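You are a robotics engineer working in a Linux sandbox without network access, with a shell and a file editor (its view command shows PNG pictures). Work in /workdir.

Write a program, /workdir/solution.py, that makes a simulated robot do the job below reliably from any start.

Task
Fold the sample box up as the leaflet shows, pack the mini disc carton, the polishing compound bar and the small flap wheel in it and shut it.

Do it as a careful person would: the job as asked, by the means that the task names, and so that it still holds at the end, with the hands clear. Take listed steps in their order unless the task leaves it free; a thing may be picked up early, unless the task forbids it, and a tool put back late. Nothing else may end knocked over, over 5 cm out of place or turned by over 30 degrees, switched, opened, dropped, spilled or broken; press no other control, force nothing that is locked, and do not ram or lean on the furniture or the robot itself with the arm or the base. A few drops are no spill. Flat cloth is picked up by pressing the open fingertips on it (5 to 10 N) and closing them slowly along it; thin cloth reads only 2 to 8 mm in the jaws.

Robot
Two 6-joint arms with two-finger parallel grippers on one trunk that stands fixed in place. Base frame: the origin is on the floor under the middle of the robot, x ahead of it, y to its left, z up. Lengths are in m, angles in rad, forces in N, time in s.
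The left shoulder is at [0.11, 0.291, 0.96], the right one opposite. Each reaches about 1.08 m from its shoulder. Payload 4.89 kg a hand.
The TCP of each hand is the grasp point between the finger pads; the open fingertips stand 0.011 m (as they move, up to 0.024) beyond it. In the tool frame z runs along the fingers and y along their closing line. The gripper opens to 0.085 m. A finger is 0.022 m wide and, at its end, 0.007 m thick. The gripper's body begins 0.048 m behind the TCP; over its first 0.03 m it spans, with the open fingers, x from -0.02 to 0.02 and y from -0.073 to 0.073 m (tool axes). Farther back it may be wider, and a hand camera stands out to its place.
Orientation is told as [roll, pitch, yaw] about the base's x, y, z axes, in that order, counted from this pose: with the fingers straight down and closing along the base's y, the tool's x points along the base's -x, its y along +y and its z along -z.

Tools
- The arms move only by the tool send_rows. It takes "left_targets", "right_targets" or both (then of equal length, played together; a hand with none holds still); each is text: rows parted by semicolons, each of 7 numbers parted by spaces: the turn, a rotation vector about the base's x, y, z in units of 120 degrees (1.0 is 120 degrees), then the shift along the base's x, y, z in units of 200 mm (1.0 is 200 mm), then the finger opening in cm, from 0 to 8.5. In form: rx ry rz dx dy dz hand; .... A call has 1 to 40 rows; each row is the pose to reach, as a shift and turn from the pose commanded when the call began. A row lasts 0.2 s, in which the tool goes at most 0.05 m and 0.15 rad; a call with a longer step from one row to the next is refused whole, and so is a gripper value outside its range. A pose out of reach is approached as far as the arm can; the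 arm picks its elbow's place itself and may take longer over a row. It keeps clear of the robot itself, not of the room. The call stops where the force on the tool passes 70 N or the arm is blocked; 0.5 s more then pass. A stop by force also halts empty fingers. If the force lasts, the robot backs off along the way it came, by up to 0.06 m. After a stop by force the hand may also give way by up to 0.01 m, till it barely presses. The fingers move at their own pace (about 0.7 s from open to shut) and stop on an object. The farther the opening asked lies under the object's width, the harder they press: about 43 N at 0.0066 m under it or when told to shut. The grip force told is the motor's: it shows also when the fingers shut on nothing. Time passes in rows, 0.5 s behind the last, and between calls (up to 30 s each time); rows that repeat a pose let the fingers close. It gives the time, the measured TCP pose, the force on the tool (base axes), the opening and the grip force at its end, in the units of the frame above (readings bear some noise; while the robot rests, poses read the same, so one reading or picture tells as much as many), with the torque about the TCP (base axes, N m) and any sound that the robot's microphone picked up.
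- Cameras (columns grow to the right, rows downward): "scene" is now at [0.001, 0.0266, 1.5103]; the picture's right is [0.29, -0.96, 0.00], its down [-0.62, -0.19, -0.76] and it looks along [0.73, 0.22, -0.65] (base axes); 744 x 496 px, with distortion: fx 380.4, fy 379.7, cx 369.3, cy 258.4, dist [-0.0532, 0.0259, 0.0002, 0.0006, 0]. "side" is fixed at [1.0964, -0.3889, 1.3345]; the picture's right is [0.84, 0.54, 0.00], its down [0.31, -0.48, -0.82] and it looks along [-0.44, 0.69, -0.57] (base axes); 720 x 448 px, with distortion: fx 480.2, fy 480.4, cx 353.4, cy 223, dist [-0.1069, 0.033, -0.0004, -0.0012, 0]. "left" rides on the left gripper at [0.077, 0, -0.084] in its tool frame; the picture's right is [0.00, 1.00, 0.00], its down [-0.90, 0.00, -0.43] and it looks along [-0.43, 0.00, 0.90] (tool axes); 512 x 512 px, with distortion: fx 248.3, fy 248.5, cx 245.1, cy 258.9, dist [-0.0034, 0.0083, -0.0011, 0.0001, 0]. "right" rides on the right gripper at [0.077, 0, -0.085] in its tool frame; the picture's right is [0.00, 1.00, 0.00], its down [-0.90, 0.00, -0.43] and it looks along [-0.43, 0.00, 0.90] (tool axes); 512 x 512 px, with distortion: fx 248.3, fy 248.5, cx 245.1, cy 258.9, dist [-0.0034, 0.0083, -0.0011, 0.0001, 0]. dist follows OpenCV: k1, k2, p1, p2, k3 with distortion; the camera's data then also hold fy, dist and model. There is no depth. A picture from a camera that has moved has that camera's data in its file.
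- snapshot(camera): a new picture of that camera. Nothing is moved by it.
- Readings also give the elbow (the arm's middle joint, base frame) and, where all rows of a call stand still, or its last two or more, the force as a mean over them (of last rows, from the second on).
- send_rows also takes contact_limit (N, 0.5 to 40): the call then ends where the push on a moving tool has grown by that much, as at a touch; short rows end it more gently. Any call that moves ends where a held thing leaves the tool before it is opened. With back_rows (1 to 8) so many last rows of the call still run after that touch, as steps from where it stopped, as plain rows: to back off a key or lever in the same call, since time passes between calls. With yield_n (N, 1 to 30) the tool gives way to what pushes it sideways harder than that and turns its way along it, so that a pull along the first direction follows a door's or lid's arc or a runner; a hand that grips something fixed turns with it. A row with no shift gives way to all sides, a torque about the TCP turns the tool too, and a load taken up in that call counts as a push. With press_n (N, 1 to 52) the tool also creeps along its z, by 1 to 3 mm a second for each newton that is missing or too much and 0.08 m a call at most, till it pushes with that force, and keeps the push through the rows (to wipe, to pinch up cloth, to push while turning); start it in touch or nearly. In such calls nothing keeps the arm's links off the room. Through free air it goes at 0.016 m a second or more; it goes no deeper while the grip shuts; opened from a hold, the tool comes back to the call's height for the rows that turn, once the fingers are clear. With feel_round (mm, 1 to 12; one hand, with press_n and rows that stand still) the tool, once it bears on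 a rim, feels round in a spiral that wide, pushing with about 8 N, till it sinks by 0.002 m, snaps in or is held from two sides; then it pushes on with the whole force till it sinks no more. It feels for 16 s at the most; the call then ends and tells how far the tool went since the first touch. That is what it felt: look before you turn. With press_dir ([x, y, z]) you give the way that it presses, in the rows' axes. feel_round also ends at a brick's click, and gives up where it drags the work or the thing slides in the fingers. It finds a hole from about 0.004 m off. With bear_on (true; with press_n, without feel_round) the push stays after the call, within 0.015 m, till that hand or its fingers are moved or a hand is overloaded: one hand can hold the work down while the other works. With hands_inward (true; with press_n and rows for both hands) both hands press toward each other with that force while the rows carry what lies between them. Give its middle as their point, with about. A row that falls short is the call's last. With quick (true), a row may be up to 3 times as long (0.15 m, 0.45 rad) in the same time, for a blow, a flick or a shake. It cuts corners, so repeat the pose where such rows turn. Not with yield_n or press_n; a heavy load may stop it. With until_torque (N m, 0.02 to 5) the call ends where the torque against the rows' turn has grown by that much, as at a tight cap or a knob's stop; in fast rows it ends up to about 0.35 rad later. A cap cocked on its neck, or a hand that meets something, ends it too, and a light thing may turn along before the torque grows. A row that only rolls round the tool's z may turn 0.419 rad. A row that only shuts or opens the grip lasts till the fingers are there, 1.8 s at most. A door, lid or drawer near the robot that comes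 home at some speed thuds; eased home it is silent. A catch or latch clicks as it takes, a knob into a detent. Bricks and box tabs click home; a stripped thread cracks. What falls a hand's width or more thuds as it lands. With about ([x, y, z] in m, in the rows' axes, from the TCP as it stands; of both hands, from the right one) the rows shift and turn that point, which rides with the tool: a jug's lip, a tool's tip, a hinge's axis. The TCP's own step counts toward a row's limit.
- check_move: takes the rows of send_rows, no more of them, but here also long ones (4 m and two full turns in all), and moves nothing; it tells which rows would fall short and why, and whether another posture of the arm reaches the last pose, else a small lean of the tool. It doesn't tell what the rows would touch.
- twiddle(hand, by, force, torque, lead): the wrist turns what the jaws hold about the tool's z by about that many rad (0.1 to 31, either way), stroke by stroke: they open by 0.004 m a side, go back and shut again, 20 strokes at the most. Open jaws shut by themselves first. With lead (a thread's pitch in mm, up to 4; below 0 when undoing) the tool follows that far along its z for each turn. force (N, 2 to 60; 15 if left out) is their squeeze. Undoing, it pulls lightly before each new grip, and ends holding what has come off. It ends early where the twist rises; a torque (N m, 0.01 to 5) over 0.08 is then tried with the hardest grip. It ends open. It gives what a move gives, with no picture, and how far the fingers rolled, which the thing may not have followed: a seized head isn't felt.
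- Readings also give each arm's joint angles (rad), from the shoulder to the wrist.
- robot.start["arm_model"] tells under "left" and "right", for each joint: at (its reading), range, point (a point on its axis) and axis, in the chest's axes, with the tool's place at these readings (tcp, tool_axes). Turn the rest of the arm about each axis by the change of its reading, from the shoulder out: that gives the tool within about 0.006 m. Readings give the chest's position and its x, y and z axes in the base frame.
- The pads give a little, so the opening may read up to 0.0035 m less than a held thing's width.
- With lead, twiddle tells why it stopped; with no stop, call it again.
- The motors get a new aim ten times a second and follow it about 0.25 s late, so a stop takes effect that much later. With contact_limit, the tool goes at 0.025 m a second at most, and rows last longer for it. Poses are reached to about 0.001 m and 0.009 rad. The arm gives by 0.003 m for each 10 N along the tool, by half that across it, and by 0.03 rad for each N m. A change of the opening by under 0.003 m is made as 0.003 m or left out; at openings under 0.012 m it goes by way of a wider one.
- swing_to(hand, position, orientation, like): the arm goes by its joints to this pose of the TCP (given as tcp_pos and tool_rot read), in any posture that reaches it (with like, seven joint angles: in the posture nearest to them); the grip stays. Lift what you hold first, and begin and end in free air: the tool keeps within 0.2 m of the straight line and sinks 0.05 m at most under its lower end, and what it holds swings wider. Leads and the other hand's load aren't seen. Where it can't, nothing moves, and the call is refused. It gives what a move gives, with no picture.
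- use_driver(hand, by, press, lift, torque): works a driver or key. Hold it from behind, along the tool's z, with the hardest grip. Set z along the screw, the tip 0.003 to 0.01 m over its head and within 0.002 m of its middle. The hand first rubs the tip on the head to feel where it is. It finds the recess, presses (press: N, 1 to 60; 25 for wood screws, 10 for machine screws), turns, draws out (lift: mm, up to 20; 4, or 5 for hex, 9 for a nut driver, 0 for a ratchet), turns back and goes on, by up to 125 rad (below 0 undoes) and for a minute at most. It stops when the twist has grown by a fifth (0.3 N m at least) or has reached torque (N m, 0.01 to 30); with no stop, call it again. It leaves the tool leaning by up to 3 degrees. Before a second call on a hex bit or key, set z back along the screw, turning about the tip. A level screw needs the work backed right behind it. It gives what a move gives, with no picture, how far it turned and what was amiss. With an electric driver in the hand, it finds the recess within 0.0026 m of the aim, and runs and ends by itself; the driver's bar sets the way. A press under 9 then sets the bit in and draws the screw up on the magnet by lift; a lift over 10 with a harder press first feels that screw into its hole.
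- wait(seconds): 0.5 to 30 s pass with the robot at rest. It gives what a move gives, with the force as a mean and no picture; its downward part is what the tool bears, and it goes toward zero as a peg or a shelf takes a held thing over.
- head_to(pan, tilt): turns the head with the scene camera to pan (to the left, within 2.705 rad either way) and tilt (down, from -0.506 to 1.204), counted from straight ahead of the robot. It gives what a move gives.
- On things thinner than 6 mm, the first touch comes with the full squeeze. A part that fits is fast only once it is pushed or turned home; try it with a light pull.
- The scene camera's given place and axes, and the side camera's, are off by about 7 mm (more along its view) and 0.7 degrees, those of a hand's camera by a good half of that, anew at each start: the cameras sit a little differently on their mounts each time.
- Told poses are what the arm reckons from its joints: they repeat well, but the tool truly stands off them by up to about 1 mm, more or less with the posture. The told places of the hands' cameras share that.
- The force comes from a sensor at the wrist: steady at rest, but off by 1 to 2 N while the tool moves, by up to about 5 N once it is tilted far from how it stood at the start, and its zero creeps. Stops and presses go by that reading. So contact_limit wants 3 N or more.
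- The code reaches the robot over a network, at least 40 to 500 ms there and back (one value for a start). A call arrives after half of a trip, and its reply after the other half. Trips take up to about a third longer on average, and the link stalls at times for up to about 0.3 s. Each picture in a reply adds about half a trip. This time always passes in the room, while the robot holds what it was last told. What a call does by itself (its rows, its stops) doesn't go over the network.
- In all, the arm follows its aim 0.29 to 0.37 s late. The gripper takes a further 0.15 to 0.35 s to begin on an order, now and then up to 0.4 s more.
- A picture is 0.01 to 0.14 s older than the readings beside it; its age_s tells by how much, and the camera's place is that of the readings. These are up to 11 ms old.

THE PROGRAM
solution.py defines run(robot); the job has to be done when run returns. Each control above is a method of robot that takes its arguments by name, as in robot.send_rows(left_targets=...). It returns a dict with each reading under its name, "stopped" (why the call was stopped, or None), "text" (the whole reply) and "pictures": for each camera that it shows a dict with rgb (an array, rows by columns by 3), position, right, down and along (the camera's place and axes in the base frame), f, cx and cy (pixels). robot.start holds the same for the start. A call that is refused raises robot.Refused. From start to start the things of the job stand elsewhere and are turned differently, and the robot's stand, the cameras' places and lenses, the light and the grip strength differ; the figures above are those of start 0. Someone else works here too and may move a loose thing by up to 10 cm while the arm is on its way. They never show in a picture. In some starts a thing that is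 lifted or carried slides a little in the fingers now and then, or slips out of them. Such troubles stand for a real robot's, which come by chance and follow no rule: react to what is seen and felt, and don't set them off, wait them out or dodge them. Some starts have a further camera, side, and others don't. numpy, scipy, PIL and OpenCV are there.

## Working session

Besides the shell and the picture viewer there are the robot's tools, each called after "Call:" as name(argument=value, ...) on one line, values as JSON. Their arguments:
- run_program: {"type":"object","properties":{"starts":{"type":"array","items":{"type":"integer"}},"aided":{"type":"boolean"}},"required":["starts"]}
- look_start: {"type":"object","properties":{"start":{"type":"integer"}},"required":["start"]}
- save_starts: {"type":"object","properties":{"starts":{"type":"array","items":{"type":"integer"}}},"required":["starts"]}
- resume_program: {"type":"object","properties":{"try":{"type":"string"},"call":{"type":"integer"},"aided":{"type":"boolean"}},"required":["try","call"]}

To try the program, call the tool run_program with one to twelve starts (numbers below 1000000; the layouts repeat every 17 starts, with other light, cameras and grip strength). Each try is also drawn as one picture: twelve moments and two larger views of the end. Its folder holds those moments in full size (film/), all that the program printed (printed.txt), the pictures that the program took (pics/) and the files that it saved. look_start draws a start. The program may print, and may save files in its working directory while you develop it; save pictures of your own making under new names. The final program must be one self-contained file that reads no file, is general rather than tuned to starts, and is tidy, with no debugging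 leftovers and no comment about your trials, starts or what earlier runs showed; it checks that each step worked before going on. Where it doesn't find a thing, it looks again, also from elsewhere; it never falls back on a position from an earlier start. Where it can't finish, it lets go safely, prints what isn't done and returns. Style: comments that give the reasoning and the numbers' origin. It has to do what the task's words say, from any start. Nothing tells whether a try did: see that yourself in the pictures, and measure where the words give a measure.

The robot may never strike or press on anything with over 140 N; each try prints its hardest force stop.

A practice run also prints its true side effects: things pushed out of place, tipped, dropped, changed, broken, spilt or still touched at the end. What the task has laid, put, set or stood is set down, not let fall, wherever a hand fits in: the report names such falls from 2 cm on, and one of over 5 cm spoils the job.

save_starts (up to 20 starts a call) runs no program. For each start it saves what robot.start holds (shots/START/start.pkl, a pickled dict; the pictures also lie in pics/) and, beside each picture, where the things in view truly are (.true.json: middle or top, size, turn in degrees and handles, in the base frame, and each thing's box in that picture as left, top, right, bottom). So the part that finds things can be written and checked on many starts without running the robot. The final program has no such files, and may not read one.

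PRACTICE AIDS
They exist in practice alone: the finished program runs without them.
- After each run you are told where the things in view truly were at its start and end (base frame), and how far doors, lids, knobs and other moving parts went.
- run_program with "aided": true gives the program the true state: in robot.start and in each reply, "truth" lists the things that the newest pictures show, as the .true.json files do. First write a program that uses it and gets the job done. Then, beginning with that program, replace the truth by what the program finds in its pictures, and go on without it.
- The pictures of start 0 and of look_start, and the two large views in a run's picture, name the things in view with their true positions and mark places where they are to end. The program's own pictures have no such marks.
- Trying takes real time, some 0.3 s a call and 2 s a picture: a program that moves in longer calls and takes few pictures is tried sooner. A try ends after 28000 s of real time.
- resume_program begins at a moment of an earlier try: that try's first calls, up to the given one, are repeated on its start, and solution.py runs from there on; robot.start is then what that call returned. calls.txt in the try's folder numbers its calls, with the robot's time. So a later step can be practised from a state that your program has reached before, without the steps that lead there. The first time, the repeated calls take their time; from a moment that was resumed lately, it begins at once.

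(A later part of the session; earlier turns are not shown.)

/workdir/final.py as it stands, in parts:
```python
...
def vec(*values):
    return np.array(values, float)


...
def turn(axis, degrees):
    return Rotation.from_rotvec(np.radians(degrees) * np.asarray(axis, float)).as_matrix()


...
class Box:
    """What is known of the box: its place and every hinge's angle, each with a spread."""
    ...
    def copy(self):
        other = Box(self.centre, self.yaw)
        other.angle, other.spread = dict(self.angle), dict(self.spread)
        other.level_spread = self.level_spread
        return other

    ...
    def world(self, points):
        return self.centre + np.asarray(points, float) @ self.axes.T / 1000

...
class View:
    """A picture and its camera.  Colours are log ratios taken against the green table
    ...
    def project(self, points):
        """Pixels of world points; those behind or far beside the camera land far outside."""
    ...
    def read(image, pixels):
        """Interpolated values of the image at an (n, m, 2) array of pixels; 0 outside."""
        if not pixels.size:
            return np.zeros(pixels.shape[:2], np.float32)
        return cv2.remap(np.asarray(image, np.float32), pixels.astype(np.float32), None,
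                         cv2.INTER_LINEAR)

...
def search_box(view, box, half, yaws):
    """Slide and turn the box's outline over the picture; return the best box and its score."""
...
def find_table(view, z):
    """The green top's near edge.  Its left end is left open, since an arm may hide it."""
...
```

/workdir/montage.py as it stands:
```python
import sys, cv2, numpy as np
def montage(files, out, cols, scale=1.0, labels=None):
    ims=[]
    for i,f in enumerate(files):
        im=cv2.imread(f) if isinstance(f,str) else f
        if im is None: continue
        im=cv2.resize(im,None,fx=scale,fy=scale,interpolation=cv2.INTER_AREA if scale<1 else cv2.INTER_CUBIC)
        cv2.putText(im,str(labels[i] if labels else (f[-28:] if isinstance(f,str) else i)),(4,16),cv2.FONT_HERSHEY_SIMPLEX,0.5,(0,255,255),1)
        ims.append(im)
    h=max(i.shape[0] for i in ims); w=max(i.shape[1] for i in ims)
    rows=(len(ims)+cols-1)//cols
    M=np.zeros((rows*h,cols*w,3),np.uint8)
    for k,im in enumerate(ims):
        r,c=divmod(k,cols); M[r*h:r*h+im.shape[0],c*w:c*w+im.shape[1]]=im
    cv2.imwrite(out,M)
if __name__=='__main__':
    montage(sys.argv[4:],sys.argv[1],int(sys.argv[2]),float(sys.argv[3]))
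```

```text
truly, at the start (base frame, m): sample box middle [0.799, -0.124, 0.741], turned -3.0 degrees; mini disc carton middle [0.687, -0.404, 0.75], turned 67.0 degrees; sample box inside top [0.799, -0.122, 0.743], turned -3.0 degrees; polishing compound bar middle [0.938, -0.541, 0.75], turned -49.0 degrees; small flap wheel middle [0.899, -0.42, 0.75], turned 55.0 degrees; sample box left back ear middle [0.688, -0.006, 0.741], turned to 0.0 degrees (shut 90.0, open 0.0); sample box left lid wing middle [0.704, 0.104, 0.741], turned to 0.0 degrees (shut 90.0, open 0.0); sample box left side middle [0.682, -0.118, 0.741], turned to 0.0 degrees (shut 90.0, open 0.0); sample box back wall middle [0.805, -0.012, 0.741], turned to -0.0 degrees (shut 90.0, open 0.0); sample box lid middle [0.81, 0.095, 0.741], turned to 0.0 degrees (shut 90.0, open 0.0); sample box lid flap middle [0.815, 0.198, 0.741], turned to 0.0 degrees (shut 90.0, open 0.0); sample box left front ear middle [0.677, -0.23, 0.741], turned to -0.0 degrees (shut 90.0, open 0.0); sample box right lid wing middle [0.917, 0.093, 0.741], turned to 0.0 degrees (shut 90.0, open 0.0); sample box right back ear middle [0.922, -0.018, 0.741], turned to 0.0 degrees (shut 90.0, open 0.0); sample box front wall middle [0.793, -0.236, 0.741], turned to -0.0 degrees (shut 90.0, open 0.0); sample box right side middle [0.916, -0.13, 0.741], turned to 0.0 degrees (shut 90.0, open 0.0)
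truly, at the end (base frame, m): sample box middle [0.669, 0.125, 0.741], turned 1.0 degrees; mini disc carton middle [0.702, 0.106, 0.753], turned 92.0 degrees; sample box inside top [0.668, 0.126, 0.743], turned 1.0 degrees; polishing compound bar middle [0.67, 0.173, 0.753], turned 1.0 degrees; small flap wheel middle [0.638, 0.105, 0.753], turned 71.0 degrees; sample box left back ear middle [0.604, 0.206, 0.767], turned to 89.5 degrees (shut 90.0, open 0.0); sample box back wall middle [0.666, 0.212, 0.767], turned to 87.7 degrees (shut 90.0, open 0.0); sample box left lid wing middle [0.583, 0.127, 0.77], turned to 94.7 degrees (shut 90.0, open 0.0); sample box left side middle [0.577, 0.122, 0.767], turned to 90.2 degrees (shut 90.0, open 0.0); sample box right back ear middle [0.729, 0.21, 0.767], turned to 89.5 degrees (shut 90.0, open 0.0); sample box lid middle [0.668, 0.132, 0.79], turned to 94.4 degrees (shut 90.0, open 0.0)
truly, parts that move: sample box left back ear turns from 90 (shut) to 0 (open) degrees: 0 at the start, -50.2 to 151.2 on the way, 89.5 at the end; sample box left lid wing turns from 90 (shut) to 0 (open) degrees: 0 at the start, 0 to 159.4 on the way, 94.7 at the end; sample box left side turns from 90 (shut) to 0 (open) degrees: 0 at the start, -2.1 to 152.3 on the way, 90.2 at the end; sample box back wall turns from 90 (shut) to 0 (open) degrees: -0 at the start, -0.1 to 90.5 on the way, 87.7 at the end; sample box lid turns from 90 (shut) to 0 (open) degrees: 0 at the start, -1 to 94.4 on the way, 94.4 at the end; sample box lid flap turns from 90 (shut) to 0 (open) degrees: 0 at the start, 0 to 114.9 on the way, 85.4 at the end; sample box left front ear turns from 90 (shut) to 0 (open) degrees: -0 at the start, -50.3 to 148.7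 on the way, 89.6 at the end; sample box right lid wing turns from 90 (shut) to 0 (open) degrees: 0 at the start, 0 to 163.6 on the way, 97.3 at the end
The box is folded, packed and shut.

start 411: the program ran to its end; ended at 909 s after 380 calls; force stops 0; side effects: none; picture: runs/080_start411/film.png
truly, at the start (base frame, m): sample box middle [0.792, -0.108, 0.741], turned -21.0 degrees; mini disc carton middle [0.675, -0.362, 0.75], turned -101.0 degrees; sample box inside top [0.792, -0.106, 0.743], turned -21.0 degrees; polishing compound bar middle [0.765, -0.448, 0.75], turned -146.0 degrees; small flap wheel middle [0.861, -0.543, 0.75], turned 119.0 degrees; sample box left side middle [0.682, -0.065, 0.741], turned to 0.0 degrees (shut 90.0, open 0.0); sample box left back ear middle [0.723, 0.039, 0.741], turned to 0.0 degrees (shut 90.0, open 0.0); sample box left front ear middle [0.642, -0.17, 0.741], turned to -0.0 degrees (shut 90.0, open 0.0); sample box left lid wing middle [0.773, 0.139, 0.741], turned to 0.0 degrees (shut 90.0, open 0.0); sample box inner wall middle [0.73, -0.266, 0.741], turned to -0.0 degrees (shut 90.0, open 0.0); sample box back wall middle [0.832, -0.003, 0.741], turned to -0.0 degrees (shut 90.0, open 0.0); sample box wall top middle [0.74, -0.239, 0.741], turned to -0.0 degrees (shut 90.0, open 0.0); sample box front wall middle [0.751, -0.212, 0.741], turned to -0.0 degrees (shut 90.0, open 0.0)
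truly, at the end (base frame, m): sample box middle [0.666, 0.123, 0.741], turned 0.0 degrees; mini disc carton middle [0.7, 0.104, 0.753], turned -89.0 degrees; sample box inside top [0.666, 0.124, 0.743], turned 0.0 degrees; polishing compound bar middle [0.666, 0.17, 0.753], turned -180.0 degrees; small flap wheel middle [0.634, 0.105, 0.753], turned 135.0 degrees; sample box left back ear middle [0.603, 0.206, 0.766], turned to 89.5 degrees (shut 90.0, open 0.0); sample box back wall middle [0.666, 0.21, 0.767], turned to 87.6 degrees (shut 90.0, open 0.0); sample box left lid wing middle [0.581, 0.127, 0.771], turned to 97.1 degrees (shut 90.0, open 0.0); sample box left side middle [0.575, 0.123, 0.767], turned to 91.2 degrees (shut 90.0, open 0.0); sample box right back ear middle [0.729, 0.206, 0.767], turned to 89.4 degrees (shut 90.0, open 0.0); sample box lid middle [0.666, 0.13, 0.79], turned to 93.7 degrees (shut 90.0, open 0.0)
truly, parts that move: sample box left side turns from 90 (shut) to 0 (open) degrees: 0 at the start, -0.1 to 154.3 on the way, 91.2 at the end; sample box left back ear turns from 90 (shut) to 0 (open) degrees: 0 at the start, -57.1 to 150.4 on the way, 89.5 at the end; sample box left front ear turns from 90 (shut) to 0 (open) degrees: -0 at the start, -57.2 to 148 on the way, 89.6 at the end; sample box left lid wing turns from 90 (shut) to 0 (open) degrees: 0 at the start, 0 to 163.1 on the way, 97.1 at the end; sample box inner wall turns from 90 (shut) to 0 (open) degrees: -0 at the start, -0 to 108.5 on the way, 90.2 at the end; sample box back wall turns from 90 (shut) to 0 (open) degrees: -0 at the start, -0.2 to 90.5 on the way, 87.6 at the end; sample box wall top turns from 90 (shut) to 0 (open) degrees: -0 at the start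, -0 to 98.3 on the way, 89 at the end; sample box front wall turns from 90 (shut) to 0 (open) degrees: -0 at the start, -0.1 to 90.5 on the way, 89.4 at the end
The box is folded, packed and shut.
```

```bash
cd /workdir && ls runs/080_start404 runs/080_start404/pics && ls runs/080_start406/pics | tail -40 && cat src/b_view.py
```

```text
runs/080_start404:
calls.txt
film
film.png
pics
printed.txt
solution.py

runs/080_start404/pics:
000_left.json
000_left.png
000_right.json
000_right.png
000_scene.json
000_scene.png
000_side.json
000_side.png
001_scene.json
001_scene.png
005_scene.json
005_scene.png
008_scene.json
008_scene.png
011_scene.json
011_scene.png
334_right.json
334_right.png
339_right.json
339_right.png
342_right.json
342_right.png
344_right.json
344_right.png
352_right.json
352_right.png
360_right.json
360_right.png
363_right.json
363_right.png
365_right.json
365_right.png
368_right.json
368_right.png
370_right.json
370_right.png
374_right.json
374_right.png
376_right.json
376_right.png
385_right.json
385_right.png
392_right.json
392_right.png
395_right.json
395_right.png
397_right.json
397_right.png
406_right.json
406_right.png
413_right.json
413_right.png
416_right.json
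416_right.png
448_right.json
448_right.png


# ---------------------------------------------------------------- pictures

def block(size):
    return np.ones((size, size), np.uint8)


def with_margin(shape, size):
    """A template that rewards a match inside the shape and punishes one in a band around it."""
    return 2.0 * shape.astype(np.float32) - cv2.dilate(shape, block(size))


def table_tint(red, blue):
    """The green top's colour among these log ratios, in a picture that also shows card.

    A camera's cast shifts all colours alike, by up to about 0.15.  So the top is the common
    greenish colour that has another common one, the card's, 0.33 redder and 0.13 less blue.
    """
    reds, blues = np.arange(-0.4, 0.36, 0.01), np.arange(-0.46, 0.06, 0.01)
    counts = cv2.GaussianBlur(np.histogram2d(red, blue, (reds, blues))[0], (0, 0), 1.5)
    paired = counts[:-33, 13:] * counts[33:, :-13]
    row, column = np.unravel_index(paired.argmax(), paired.shape)
    return reds[row] + 0.005, blues[column + 13] + 0.005


class View:
    """A picture and its camera.  Colours are log ratios taken against the green table
    top in the same picture, which removes the camera's brightness and cast."""

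    def __init__(self, camera, picture, tint=None):
        self.camera = camera
        self.told_eye = vec(*picture['position'])
        self.told_axes = np.array([picture['right'], picture['down'], picture['along']], float)
        self.lens = np.array([[picture['f'], 0, picture['cx']],
                              [0, picture.get('fy', picture['f']), picture['cy']], [0, 0, 1.0]])
        self.dist = vec(*picture.get('dist', [0] * 5))
        self.remount(np.zeros(6))
        logs = np.log(cv2.GaussianBlur(picture['rgb'].astype(np.float32), (0, 0), 0.8) + 6)
        red, blue = logs[..., 0] - logs[..., 1], logs[..., 2] - logs[..., 1]
        self.light = logs[..., 1].copy()
        bright = self.light > np.log(50)
        tint = tint or table_tint(red[bright], blue[bright])
        # Glare and shade change the top's colour by a few hundredths from picture to picture.
        green = bright & (abs(red - tint[0]) < 0.08) & (abs(blue - tint[1]) < 0.08)
        if green.sum() > 1500:
            tint = np.median(red[green]), np.median(blue[green])
        self.tint = tint
        self.red, self.blue = red - np.float32(tint[0]), blue - np.float32(tint[1])
        # Red over blue is 0 on the table, about 0.22 on the floor and 0.46 on the card.
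        self.warm = self.red - self.blue
        lit = self.light > np.log(35)
        self.card = lit & (self.warm > 0.35) & (self.warm < 0.85) & (self.red > 0.27)
        self.table = lit & (abs(self.red) < 0.1) & (abs(self.blue) < 0.11)

    def remount(self, mount):
        """Correct the told place by a shift (m) and a turn (rad) in the camera's own axes."""
        self.eye = self.told_eye + mount[:3] @ self.told_axes
        self.axes = Rotation.from_rotvec(mount[3:]).as_matrix().T @ self.told_axes

    def project(self, points):
        """Pixels of world points; those behind or far beside the camera land far outside."""
        c = (np.asarray(points, float) - self.eye) @ self.axes.T
        depth = np.maximum(c[..., 2], 1e-3)
        x, y = np.clip(c[..., 0] / depth, -2, 2), np.clip(c[..., 1] / depth, -2, 2)
        k1, k2, p1, p2, k3 = self.dist
        r2 = x * x + y * y
        gain = 1 + r2 * (k1 + r2 * (k2 + r2 * k3))
        bent = np.stack([x * gain + 2 * p1 * x * y + p2 * (r2 + 2 * x * x),
                         y * gain + 2 * p2 * x * y + p1 * (r2 + 2 * y * y)], -1)
        pixels = bent * self.lens.diagonal()[:2] + self.lens[:2, 2]
        return np.where((c[..., 2:] > 0.02) & (r2[..., None] < 3.5), pixels, -1e4)

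    def shows(self, pixels, margin=3):
        height, width = self.light.shape
        return ((pixels > margin) & (pixels < vec(width, height) - 1 - margin)).all(-1)

    @staticmethod
    def read(image, pixels):
        """Interpolated values of the image at an (n, m, 2) array of pixels; 0 outside."""
        if not pixels.size:
            return np.zeros(pixels.shape[:2], np.float32)
        return cv2.remap(np.asarray(image, np.float32), pixels.astype(np.float32), None,
                         cv2.INTER_LINEAR)

    def from_above(self, image, middle, half, cell):
        """The image laid on the level of middle: rows run along world y, columns along x."""
        steps = np.arange(-half, half + cell / 2, cell)
        x, y = np.meshgrid(middle[0] + steps, middle[1] + steps)
        return self.read(image, self.project(np.stack([x, y, np.full_like(x, middle[2])], -1)))


Edges = namedtuple('Edges', 'point pixel across gradient panel outer')


def visible_edges(view, box, chosen=dict.fromkeys(PANELS, slice(None))):
    """The chosen rim points (panel -> index) that the card does not hide from the camera.

    across is the picture's direction out of the panel, gradient the pixels that the
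    edge moves that way per metre, and outer tells that no card lies behind the edge.
    """
    frames, eye = box.frames(), box.local(view.eye)
    points, planes, panels = [], [], []
    for name, index in chosen.items():
        rot, shift = frames[name]
        rim, outward = RIMS[name][0][index] @ rot.T + shift, RIMS[name][1][index] @ rot.T
        plane = unit(np.cross(np.cross(outward, rot[:, 2]), rim - eye))
        plane *= np.where((plane * outward).sum(1) < 0, -1, 1)[:, None]
        # Of the card's two faces, the one that stands out farther makes the contour.
        points.append(rim + np.tanh(4 * plane @ rot[:, 2])[:, None] * rot[:, 2] * CARD / 2)
        planes.append(plane)
        panels += [name] * len(rim)
    points, planes = np.vstack(points), np.vstack(planes)
    world, normals = box.world(points), planes @ box.axes.T
    pixels = view.project(world)
    step = view.project(world + normals * 1e-3) - pixels
    gain = np.maximum(np.linalg.norm(step, axis=1, keepdims=True), 1e-6)
    distance = np.linalg.norm(points - eye, axis=1)
    behind = box.first_hit(eye, points + planes * 0.3)
    keep = view.shows(pixels, 5) & ((behind - 1) * distance > -2.5)
    outer = np.isinf(behind)
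    for aside in (2, 5):
        outer &= np.isinf(box.first_hit(eye, points + planes * aside))
    parts = world, pixels, step / gain, normals * gain * 1e3, np.array(panels), outer
    return Edges(*(part[keep] for part in parts))


def match_contour(view, edges, reach):
    """For each edge point the offset (px) at which the card ends, and whether one was found."""
    offsets = np.arange(-reach - 3, reach + 3.1, 0.5)
    pixels = edges.pixel[:, None] + edges.across[:, None] * offsets[:, None]
    warm, light = view.read(view.warm, pixels), view.read(view.light, pixels)
    inner, beyond = warm[:, :-12], warm[:, 12:]
    drop = warm[:, 4:-8] - warm[:, 8:-4]
    # A dark thing beyond the card is a finger in front of it, not its edge.
    real = ((inner > 0.33) & (inner - beyond > 0.14) & (light[:, 12:] > light[:, :-12] - 1.0)
            & view.shows(pixels[:, :-12], 0) & view.shows(pixels[:, 12:], 0))
    rank = np.where(real, drop / (1 + (offsets[6:-6] / reach) ** 2), 0)
    best, rows = rank.argmax(1), np.arange(len(rank))
    # The edge lies at the middle of the fall in warmth around the best place.
    around = best[:, None] + 6 + np.arange(-4, 5)
    fall = np.maximum(warm[rows[:, None], around - 1] - warm[rows[:, None], around + 1], 1e-4) ** 2
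    return (fall * offsets[around]).sum(1) / fall.sum(1), rank[rows, best] > 0.06


def fit_box(views, box, mounts=None, reaches=(12, 12, 7, 4, 3)):
    """Fit the box's place and its loose hinges to the card's contour in the views.

    With mounts (camera -> correction) those cameras' mounts are fitted too.  Returns
    the fitted box and the share of the contour in plain view that agrees with it.
    """
    start, box, cameras = box, box.copy(), list(mounts or ())
    # The priors hold what a picture cannot tell.  The mounts' come from the robot's data.
    spread = np.r_[0.01, 0.01, np.radians([3] + [box.spread[name] for name in HINGES]),
                   np.tile([0.004] * 3 + [0.008] * 3, len(cameras))]
    agree = 0.0
    for reach in reaches:
        frames, rows, misses, plain = box.frames(), [], [], 0
        for view in views:
            if view.camera in cameras:
                view.remount(mounts[view.camera])
            edges = visible_edges(view, box)
            edges = Edges(*(part[edges.outer] for part in edges))
            miss, found = match_contour(view, edges, reach)
            beside = edges.pixel[:, None] + edges.across[:, None] * vec(-4, 4)[:, None]
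            clear = view.read(view.card | view.table, beside).min(1) > 0.5
            plain += (clear | found & (abs(miss) < 1.5)).sum()
            g, p = edges.gradient[found], edges.point[found]
            columns = [g[:, 0], g[:, 1], np.cross(p - box.centre, g)[:, 2]]
            for name in HINGES:
                panel, (rot, shift) = PANELS[name], frames[name]
                axis = box.axes @ rot @ np.cross(panel.outward, UP)
                moved = np.isin(edges.panel[found], [n for n in HINGES if name in lineage(n)])
                lever = p - box.world(rot @ panel.hinge + shift)
                columns.append(moved * (np.cross(lever, g) @ axis))
            for camera in cameras:
                own = -1.0 * (camera == view.camera)
                columns += [*(own * g @ view.axes.T).T,
                            *(own * np.cross(p - view.eye, g) @ view.axes.T).T]
            rows.append(np.stack(columns, 1))
            misses.append(miss[found])
        rows, misses = np.vstack(rows), np.concatenate(misses)
        if len(misses) < 25:
            return start, 0.0
        gone = np.concatenate([(box.centre - start.centre)[:2], np.radians(
            [box.yaw - start.yaw] + [box.angle[name] - start.angle[name] for name in HINGES]),
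            *(mounts[camera] for camera in cameras)])
        left = misses
        for scale in (reach, reach / 2, reach / 4, reach / 4):
            # Neighbouring points share their errors, so each counts as good to 2 px only.
            weight = 0.25 / (1 + (left / scale) ** 2) ** 2
            step = np.linalg.solve(rows.T * weight @ rows + np.diag(spread ** -2.0),
                                   rows.T * weight @ misses - gone / spread ** 2)
            left = misses - rows @ step
        box.centre[:2] += step[:2]
        box.yaw += np.degrees(step[2])
        for k, name in enumerate(HINGES):
            box.angle[name] += np.degrees(step[3 + k])
        for camera, change in zip(cameras, step[3 + len(HINGES):].reshape(-1, 6)):
            mounts[camera] = mounts[camera] + change
        agree = (abs(left) < 1.5).sum() / max(plain, 50)
    return box, agree


def read_angle(view, box, name, angles):
    """The one of these angles at which the panel's rim is seen best, and how well (-1 to 1).

    A cut edge shows its flutes, and a standing panel is much darker than flat card, so
    the rim is a line of contrast even against card.  Points behind a finger count nothing.
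    """
    trial, panel, scores = box.copy(), PANELS[name], []
    contrast = np.maximum(*(cv2.morphologyEx(image, cv2.MORPH_GRADIENT, block(3))
                            for image in (view.light, view.warm)))
    brown, lit = view.warm > 0.33, view.light > np.log(45)
    free = (RIMS[name][0] - panel.hinge) @ panel.outward > 8
    for angle in angles:
        trial.angle[name] = angle
        edges = visible_edges(view, trial, {name: free})
        pixels = edges.pixel[:, None] + edges.across[:, None] * vec(-4, -2, -1, 0, 4)[:, None]
        card, plain = view.read(brown, pixels) > 0.5, view.read(brown | lit, pixels).min(1) > 0.5
        strength = np.clip(view.read(contrast, pixels)[:, 1:4].mean(1) / 0.3, 0, 1)
        wrong = ~card[:, :2].any(1) | edges.outer & card[:, 4]
        votes = np.where(wrong, -0.7, strength - 0.25) * plain
        scores.append(votes.sum() / (plain.sum() + 0.3 * free.sum()))
    scores = np.convolve(np.pad(scores, 1, 'edge'), (0.25, 0.5, 0.25), 'valid')
    return float(angles[scores.argmax()]), scores.max()


def search_box(view, box, half, yaws):
    """Slide and turn the box's outline over the picture; return the best box and its score."""
    cell, size = 0.005, 80
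    seen = view.from_above(view.card * 1.0 - view.table, box.centre, half + size * cell, cell)
    best, best_score = box, -1.0
    for yaw in yaws:
        trial = box.copy()
        trial.yaw = yaw
        shape = np.zeros((2 * size + 1,) * 2, np.uint8)
        for name, (rot, shift) in trial.frames().items():
            outline = PANELS[name].outline
            corners = trial.world(np.c_[outline, np.zeros(len(outline))] @ rot.T + shift)
            rays = corners - view.eye
            rays *= (box.centre[2] - view.eye[2]) / np.minimum(rays[:, 2:], -0.03)
            cells = (view.eye + rays - box.centre)[:, :2] / cell + size
            cv2.fillConvexPoly(shape, np.round(cells * 8).astype(np.int32), 1, shift=3)
        pattern = with_margin(shape, 11)
        scores = cv2.matchTemplate(seen, pattern, cv2.TM_CCORR) / abs(pattern).sum()
        _, score, _, spot = cv2.minMaxLoc(scores)
        if score > best_score:
            trial.centre[:2] += vec(*spot) * cell - half
            best, best_score = trial, score
    return best, best_score


# The heading into the table, and how far ahead its near edge and how far left its end lie (m).
Table = namedtuple('Table', 'yaw edge left_end')


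def find_table(view, z):
    """The green top's near edge.  Its left end is left open, since an arm may hide it."""
    middle, half, cell = vec(0.8, 0, z), 1.1, 0.005
    green = (view.from_above(view.table, middle, half, cell) > 0.5).astype(np.uint8)
    green = cv2.morphologyEx(green, cv2.MORPH_OPEN, block(4))
    card = (view.from_above(view.card, middle, half, cell) > 0.5).astype(np.uint8)
    count, labels = cv2.connectedComponents(cv2.dilate(green | card, block(5)))
    sizes = np.bincount(labels[green > 0], minlength=count)
    if sizes.max() * cell ** 2 < 0.05:
        return None
    top = green * (labels == sizes.argmax())
    rim = top - cv2.erode(top, block(3))
    points = np.argwhere(rim)[:, ::-1] * cell - half + middle[:2]

    def support(yaw):
        depth = points @ vec(cos(yaw), sin(yaw))
        edge = np.percentile(depth, 1)
        return (abs(depth - edge - 0.002) < 0.006).sum() * (edge > 0.25), yaw, edge

    _, yaw, edge = max(support(yaw) for yaw in np.arange(-70, 70.1, 0.5))
    return Table(yaw, edge, np.inf)
```

View /workdir/runs/080_start404/film.png

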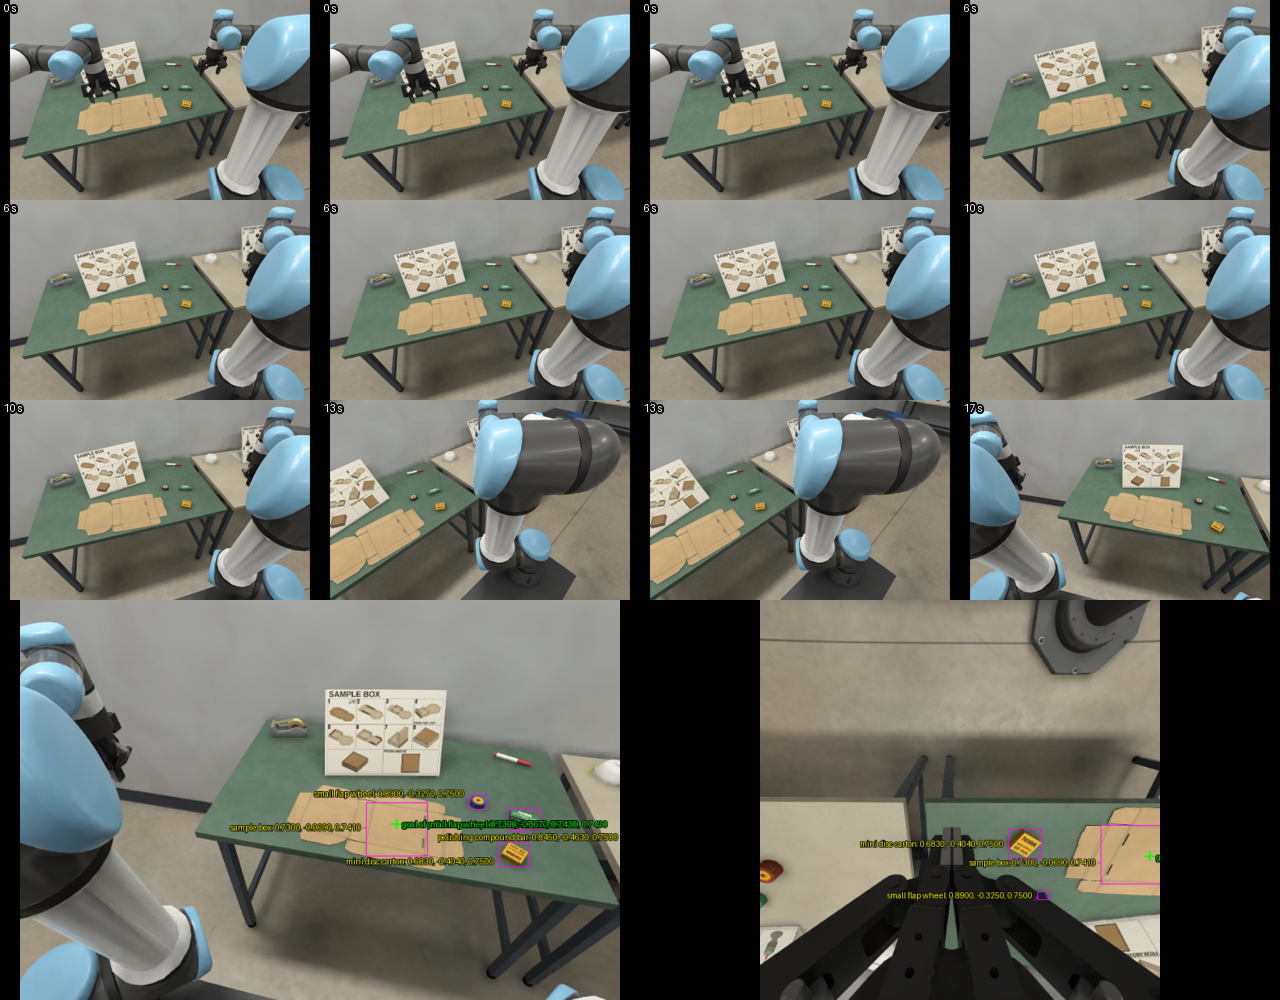

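```bash
cd /workdir && cat pv.py | head -40; cat > t404.py <<'EOF'
import sys,json,numpy as np,cv2
from PIL import Image
import importlib.util
spec=importlib.util.spec_from_file_location('S','/workdir/final.py');S=importlib.util.module_from_spec(spec);spec.loader.exec_module(S)
def load(p):
    d=json.load(open(p+'.json')); d['rgb']=np.array(Image.open(p+'.png').convert('RGB')); return d
if __name__=='__main__':
  for n in ('001','005','008','011'):
    pic=load('runs/080_start404/pics/%s_scene'%n)
    v=S.View('scene',pic)
    t=S.find_table(v,0.74)
    print(n,v.tint,v.card.mean(),v.table.mean(),t)
    if t:
        g=S.Box(S.turn(S.UP,t.yaw)@S.vec(t.edge+0.25,0,0.74),0)
        b,s=S.search_box(v,g,0.7,np.arange(0,360,6)); print(b.centre,b.yaw,s)
    o=pic['rgb'].copy(); o[v.card]=(255,0,0); o[v.table]=(0,255,0)
    Image.fromarray(np.hstack([pic['rgb'],o])).save('/tmp/m_%s.png'%n)
EOF
python3 t404.py
```

```text
import sys,glob,pickle,json,os,time
exec(''.join(open(f).read() for f in sorted(glob.glob('/workdir/src/?_*.py'))))
def load(f):
    p=json.load(open(f[:-4]+'.json')); p['rgb']=cv2.imread(f)[...,::-1].copy(); return p
001 (np.float32(-0.1422801), np.float32(0.044391155)) 0.6628213883107874 0.11356713926465488 Table(yaw=np.float64(-56.0), edge=np.float64(0.32049911616089743), left_end=inf)
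[ 0.85901906 -0.7879652   0.74      ] 90 0.6005802750587463
005 (np.float32(-0.13851023), np.float32(0.04346323)) 0.6862101109954908 0.09912905393687131 Table(yaw=np.float64(-21.0), edge=np.float64(0.2510692663341099), left_end=inf)
[ 0.84778846 -0.79456717  0.74      ] 270 0.6119390726089478
008 (np.float32(-0.13838148), np.float32(0.043602467)) 0.6860150017343045 0.09911008498092265 Table(yaw=np.float64(-21.0), edge=np.float64(0.25104667000252956), left_end=inf)
[ 0.84776736 -0.78955907  0.74      ] 270 0.6128956079483032
011 (np.float32(-0.13215208), np.float32(0.040371895)) 0.7338519987859868 0.0678763440860215 Table(yaw=np.float64(-36.5), edge=np.float64(0.34617727066348586), left_end=inf)
[ 1.16424119 -0.78961983  0.74      ] 90 0.5897782444953918
```

Call:
save_starts(starts=[404,406,500,501,502,503,504,505,506,507,508,509,510,511,512,513,514,515,516,517])

```text
shots/404: start.pkl, pics/000_scene.true.json, pics/000_right.true.json, pics/000_left.true.json, pics/000_side.true.json
shots/406: start.pkl, pics/000_scene.true.json, pics/000_right.true.json, pics/000_left.true.json, pics/000_side.true.json
shots/500: start.pkl, pics/000_scene.true.json, pics/000_right.true.json, pics/000_left.true.json, pics/000_side.true.json
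shots/501: start.pkl, pics/000_scene.true.json, pics/000_right.true.json, pics/000_left.true.json, pics/000_side.true.json
shots/502: start.pkl, pics/000_scene.true.json, pics/000_right.true.json, pics/000_left.true.json, pics/000_side.true.json
shots/503: start.pkl, pics/000_scene.true.json, pics/000_right.true.json, pics/000_left.true.json, pics/000_side.true.json
shots/504: start.pkl, pics/000_scene.true.json, pics/000_right.true.json, pics/000_left.true.json, pics/000_side.true.json
shots/505: start.pkl, pics/000_scene.true.json, pics/000_right.true.json, pics/000_left.true.json, pics/000_side.true.json
shots/506: start.pkl, pics/000_scene.true.json, pics/000_right.true.json, pics/000_left.true.json, pics/000_side.true.json
shots/507: start.pkl, pics/000_scene.true.json, pics/000_right.true.json, pics/000_left.true.json, pics/000_side.true.json
shots/508: start.pkl, pics/000_scene.true.json, pics/000_right.true.json, pics/000_left.true.json, pics/000_side.true.json
shots/509: start.pkl, pics/000_scene.true.json, pics/000_right.true.json, pics/000_left.true.json, pics/000_side.true.json
shots/510: start.pkl, pics/000_scene.true.json, pics/000_right.true.json, pics/000_left.true.json, pics/000_side.true.json
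shots/511: start.pkl, pics/000_scene.true.json, pics/000_right.true.json, pics/000_left.true.json, pics/000_side.true.json
shots/512: start.pkl, pics/000_scene.true.json, pics/000_right.true.json, pics/000_left.true.json, pics/000_side.true.json
shots/513: start.pkl, pics/000_scene.true.json, pics/000_right.true.json, pics/000_left.true.json, pics/000_side.true.json
shots/514: start.pkl, pics/000_scene.true.json, pics/000_right.true.json, pics/000_left.true.json, pics/000_side.true.json
shots/515: start.pkl, pics/000_scene.true.json, pics/000_right.true.json, pics/000_left.true.json, pics/000_side.true.json
shots/516: start.pkl, pics/000_scene.true.json, pics/000_right.true.json, pics/000_left.true.json, pics/000_side.true.json
shots/517: start.pkl, pics/000_scene.true.json, pics/000_right.true.json, pics/000_left.true.json, pics/000_side.true.json
```

```bash
cd /workdir && ls shots | tr '\n' ' '; ls shots/200 shots/200/pics; python3 -c "
import json;d=json.load(open('shots/200/pics/000_scene.true.json'));print(str(d)[:700])"; ls *.py; cat src/c_items.py
```

```text
0 1 10 11 111 12 13 14 15 16 2 200 201 202 203 204 205 206 207 208 209 210 211 212 213 214 215 216 217 218 219 220 221 222 223 224 225 226 227 228 229 230 231 232 233 234 235 236 237 238 239 240 241 242 243 244 245 246 247 248 249 250 251 252 253 254 255 256 257 258 3 4 404 406 5 500 501 502 503 504 505 506 507 508 509 510 511 512 513 514 515 516 517 6 7 8 9 shots/200:
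pics
start.pkl

shots/200/pics:
000_left.json
000_left.png
000_left.true.json
000_right.json
000_right.png
000_right.true.json
000_scene.json
000_scene.png
000_scene.true.json
000_side.json
000_side.png
000_side.true.json
{'time_s': 0.0, 'things': [{'name': 'sample box', 'centre': [0.73, -0.069, 0.741], 'size': [0.183, 0.173, 0.003], 'yaw': -3.0, 'tilt': 0, 'foot_top_z': [0.74, 0.743], 'box': [323, 248, 382, 295]}, {'name': 'mini disc carton', 'centre': [0.683, -0.404, 0.75], 'size': [0.055, 0.055, 0.02], 'yaw': 58.0, 'tilt': 0, 'foot_top_z': [0.74, 0.76], 'box': [449, 257, 471, 277]}, {'name': 'sample box inside', 'top': [0.73, -0.067, 0.743], 'size': [0.156, 0.136], 'yaw': -3.0}, {'name': 'polishing compound bar', 'centre': [0.845, -0.463, 0.75], 'size': [0.085, 0.036, 0.02], 'yaw': -105.0, 'tilt': 0, 'foot_top_z': [0.74, 0.76], 'box': [447, 225, 474, 238]}, {'name': 'small flap wheel', 'centre': [0.89, -0.
anom.py
build.py
cam.py
crop.py
dbg.py
dev.py
dry.py
dry2.py
e1.py
exp.py
final.py
fold.py
geo.py
kin.py
lay.py
lib.py
montage.py
opt.py
opt2.py
opt3.py
opt4.py
pv.py
reg.py
solution.py
stages.py
sub.py
t1.py
t2.py
t3.py
t4.py
t404.py
tfb.py
tidy1.py
tidy2.py
tidy3.py
tint.py
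tl.py
tm.py
ts.py
tt.py
tt2.py
tv.py
tview.py


# ---------------------------------------------------------------- the samples

Sample = namedtuple('Sample', 'name length width slot')
Found = namedtuple('Found', 'centre yaw score')
SAMPLE_HEIGHT = 0.02
# Sizes in mm.  The slots leave the jaws room beside each sample, and keep all of them
# clear of the wings and the flap that come down along the walls.
BAR = Sample('polishing compound bar', 85, 36, (0, 46))
CARTON = Sample('mini disc carton', 55, 55, (33, -20))
WHEEL = Sample('small flap wheel', 50, 50, (-33, -20))
SAMPLES = (CARTON, BAR, WHEEL)


def period(sample):
    """The turn after which the sample looks the same again."""
    return 1 if sample is WHEEL else 90 if sample is CARTON else 180


def footprint(sample, centre, yaw):
    """The sample's outline on its stand, in world points; its length lies along yaw."""
    if sample is WHEEL:
        around = np.arange(0, 360, 20)
        outline = np.c_[cos(around), sin(around), 0 * around]
    else:
        outline = vec((1, 1, 0), (-1, 1, 0), (-1, -1, 0), (1, -1, 0))
    return centre + outline * vec(sample.length, sample.width, 0) / 2000 @ turn(UP, yaw).T


def sample_colours(view, sample):
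    """Pixels of the sample's telling colour, and pixels of its second colour."""
    def ramp(image, low, high):
        return np.clip((image - low) / (high - low), 0, 1)

    yellow = ramp(view.warm, 0.62, 0.85) * (view.red > 0.3) * (view.red < 0.75)
    if sample is CARTON:
        return yellow, 0 * yellow
    if sample is WHEEL:
        return ramp(-view.warm, 0.12, 0.3) * (view.blue > 0.15), yellow
    # The bar is a deeper green than the table and bears white print.
    usual = cv2.medianBlur((view.light * 40).astype(np.uint8), 71) / 40
    white = ramp(view.light - usual, 0.04, 0.15) * (abs(view.warm) < 0.22)
    return ramp(-view.red, 0.04, 0.14) * (view.blue < 0.12), white


def find_sample(view, sample, middle, half):
    """The best match of the sample's silhouette within half (m) of middle, on that level."""
    key, second = sample_colours(view, sample)

    def silhouette(centre, extent, cell):
        # The second colour counts only near the telling one; glare can whiten most of the bar.
        own, other = (view.from_above(image, centre, extent, cell) for image in (key, second))
        span = 2 * int((0.05 if sample is BAR else 0.015) / cell) + 1
        sure = cv2.morphologyEx((own > 0.5).astype(np.uint8), cv2.MORPH_OPEN, block(2))
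        return np.maximum(own, other * cv2.dilate(sure, block(span)))

    # Blobs of the sample's size stand out against their surroundings.
    coarse = silhouette(middle + UP * SAMPLE_HEIGHT / 2, half + 0.16, 0.004)
    blobs = cv2.GaussianBlur(coarse, (0, 0), 5) - 1.5 * cv2.GaussianBlur(coarse, (0, 0), 16)
    blobs = blobs[40:-40, 40:-40].copy()
    best, cell, size, slide = Found(middle, 0.0, 0.0), 0.0015, 60, 0.03
    for _ in range(3):
        _, height, _, spot = cv2.minMaxLoc(blobs)
        if height < 0.02:
            break
        cv2.circle(blobs, spot, 14, 0, -1)
        guess = middle + vec(*(vec(*spot) * 0.004 - half), 0)
        seen = silhouette(guess, slide + size * cell, cell)
        seen = cv2.morphologyEx(seen, cv2.MORPH_CLOSE, block(7))
        for yaw in np.arange(0, period(sample), 3):
            foot = footprint(sample, guess, yaw)
            top = view.eye + (foot + UP * SAMPLE_HEIGHT - view.eye) / (
                1 - SAMPLE_HEIGHT / (view.eye[2] - guess[2]))
            cells = (np.vstack([foot, top]) - guess)[:, :2] / cell + size
            shape = np.zeros((2 * size + 1,) * 2, np.uint8)
            hull = cv2.convexHull(np.round(cells * 8).astype(np.int32))
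            cv2.fillConvexPoly(shape, hull, 1, shift=3)
            scores = cv2.matchTemplate(seen, with_margin(shape, 13), cv2.TM_CCORR) / shape.sum()
            _, score, _, spot = cv2.minMaxLoc(cv2.GaussianBlur(scores, (0, 0), 1))
            if score > best.score:
                best = Found(guess + vec(*(vec(*spot) * cell - slide), 0), float(yaw), score)
    return best
```

```bash
cd /workdir && cat > tint2.py <<'EOF'
exec(open('pv.py').read())
rows=[]
for d in sorted(glob.glob('shots/*'),key=lambda s:int(s[6:])):
    pic=load(d+'/pics/000_scene.png'); tr=json.load(open(d+'/pics/000_scene.true.json'))
    b=[t for t in tr['things'] if t['name']=='sample box']
    if not b: continue
    b=b[0]; box=Box(vec(*b['centre'][:2],0.74),b['yaw'])
    v=View('scene',pic)
    logs=np.log(cv2.GaussianBlur(pic['rgb'].astype(np.float32),(0,0),0.8)+6)
    ch=[logs[...,0]-logs[...,1],logs[...,2]-logs[...,1],logs[...,1]]
    pc=v.project(box.world([[(x,y,2) for x in range(-70,71,10) for y in range(-150,280,10)]]))
    pt=v.project(box.world([[(x,y,0) for x in range(-100,101,10) for y in (-225,-235)]+[(x,y,0) for x in (170,180) for y in range(-150,150,10)]]))
    c=[np.median(v.read(k,pc)) for k in ch]; t=[np.median(v.read(k,pt)) for k in ch]
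    rows.append([int(d[6:]),*t,*(np.array(c)-t),*v.tint])
rows=np.array(rows); np.set_printoptions(precision=3,suppress=True,linewidth=150)
print(len(rows)); print(np.percentile(rows[:,1:7],[0,3,50,97,100],axis=0))
print(rows[abs(rows[:,7:9]-rows[:,1:3]).max(1)>0.04])
print(rows[np.argsort(rows[:,2])][[0,1,2,-3,-2,-1]])
EOF
python3 tint2.py
python3 - <<'EOF'
from PIL import Image; import numpy as np
a=np.array(Image.open('/workdir/runs/080_start404/pics/005_scene.png').convert('RGB')).astype(float)
l=np.log(a+6)
for n,(x,y) in dict(wall=(100,60),blue=(660,200),floor=(250,430),table=(130,300),card=(300,280)).items():
    p=l[y-4:y+4,x-4:x+4].mean((0,1)); print(n,np.round([p[0]-p[1],p[2]-p[1],p[1]],2))
EOF
```

```text
97
[[-0.338 -0.253  4.676  0.163 -0.198  0.163]
 [-0.267 -0.219  4.72   0.198 -0.14   0.232]
 [-0.193 -0.135  4.894  0.341 -0.125  0.311]
 [-0.036 -0.075  5.092  0.354 -0.078  0.412]
 [ 0.015 -0.056  5.211  0.356 -0.065  0.443]]
[[  0.      0.002  -0.218   4.939   0.163  -0.065   0.163  -0.191  -0.154]
 [  5.     -0.039  -0.152   5.156   0.181  -0.071   0.195  -0.21   -0.099]
 [ 11.     -0.171  -0.125   4.952   0.284  -0.113   0.317  -0.245  -0.104]
 [202.     -0.111  -0.172   4.885   0.265  -0.098   0.289  -0.201  -0.135]
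 [204.      0.015  -0.108   4.763   0.193  -0.198   0.329  -0.142  -0.165]
 [210.     -0.168  -0.166   4.973   0.309  -0.116   0.306  -0.211  -0.157]
 [213.     -0.099  -0.133   4.824   0.231  -0.139   0.351  -0.224  -0.141]
 [215.     -0.178  -0.137   4.925   0.309  -0.127   0.297  -0.222  -0.139]
 [221.     -0.158  -0.097   4.877   0.293  -0.13    0.352  -0.218  -0.099]
 [229.     -0.172  -0.104   4.909   0.297  -0.123   0.332  -0.233  -0.1  ]
 [232.     -0.166  -0.175   4.865   0.303  -0.118   0.315  -0.217  -0.157]
 [238.     -0.182  -0.089   4.83    0.308  -0.134   0.397  -0.233  -0.095]
 [250.     -0.14   -0.166   5.211   0.232  -0.094   0.258  -0.229  -0.135]
 [252.     -0.105  -0.173   4.986   0.227  -0.078   0.233  -0.235  -0.128]
 [254.     -0.037  -0.204   4.983   0.198  -0.074   0.258  -0.194  -0.151]
 [258.     -0.191  -0.13    4.96    0.31   -0.107   0.307  -0.233  -0.111]
 [404.     -0.026  -0.253   4.773   0.344  -0.134   0.319  -0.142   0.045]
 [504.     -0.189  -0.084   4.925   0.311  -0.137   0.316  -0.237  -0.092]
 [507.     -0.11   -0.078   4.953   0.28   -0.1     0.277  -0.18   -0.053]
 [508.     -0.085  -0.202   4.745   0.273  -0.138   0.443  -0.166  -0.204]]
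[[404.     -0.026  -0.253   4.773   0.344  -0.134   0.319  -0.142   0.045]
 [510.     -0.069  -0.236   4.687   0.332  -0.134   0.416  -0.085  -0.229]
 [503.     -0.167  -0.22    4.908   0.339  -0.133   0.26   -0.181  -0.22 ]
 [248.     -0.266  -0.075   4.973   0.342  -0.128   0.277  -0.284  -0.074]
 [256.     -0.238  -0.072   4.963   0.349  -0.123   0.322  -0.243  -0.065]
 [111.     -0.338  -0.056   4.901   0.341  -0.136   0.349  -0.353  -0.049]]
wall [ 0.15 -0.1   5.13]
blue [-0.15  0.05  5.18]
floor [ 0.22 -0.25  4.17]
table [-0.05 -0.25  4.84]
card [ 0.32 -0.39  5.1 ]
```

```bash
cd /workdir && sed -n '325,425p' runs/080_start406/calls.txt | cut -c1-110; cd runs/080_start406/pics; python3 /workdir/montage.py /tmp/m.png 5 0.55 $(ls *_right.png | awk -F_ '$1>=325 && $1<=448')
```

```text
325 861.5 s snapshot
326 863.3 s send_rows
327 867.2 s send_rows
328 869.8 s send_rows
329 871.4 s send_rows
330 876.5 s send_rows
331 878.2 s send_rows
332 881.4 s send_rows
333 882.0 s snapshot
334 883.7 s send_rows
335 885.5 s send_rows
336 888.5 s send_rows
337 890.4 s send_rows
338 892.3 s send_rows
339 894.5 s send_rows
340 895.1 s snapshot
341 897.9 s send_rows
342 902.2 s send_rows
343 902.9 s snapshot
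344 905.3 s send_rows
345 905.8 s snapshot
346 907.6 s send_rows
347 911.4 s send_rows
348 913.9 s send_rows
349 915.6 s send_rows
350 920.4 s send_rows
351 922.0 s send_rows
352 924.7 s send_rows
353 925.2 s snapshot
354 926.9 s send_rows
355 928.7 s send_rows
356 931.8 s send_rows
357 933.7 s send_rows
358 935.8 s send_rows
359 938.0 s send_rows
360 938.6 s snapshot
361 942.6 s send_rows
362 946.0 s send_rows
363 946.5 s snapshot
364 948.9 s send_rows
365 951.7 s send_rows
366 955.0 s send_rows
367 958.3 s send_rows
368 960.2 s send_rows
369 962.2 s send_rows
370 966.0 s send_rows
371 970.1 s wait
372 972.9 s send_rows
373 975.3 s send_rows
374 977.0 s send_rows
375 981.3 s send_rows
376 984.2 s send_rows
377 992.3 s send_rows
378 995.1 s send_rows
379 997.5 s send_rows
380 999.5 s send_rows
381 1001.3 s send_rows
382 1005.2 s send_rows
383 1009.2 s send_rows
384 1011.6 s send_rows
385 1013.1 s send_rows
386 1015.6 s send_rows
387 1024.7 s wait
388 1029.4 s send_rows
389 1031.0 s send_rows
390 1032.4 s send_rows
391 1035.6 s send_rows
392 1038.5 s send_rows
393 1039.0 s snapshot
```

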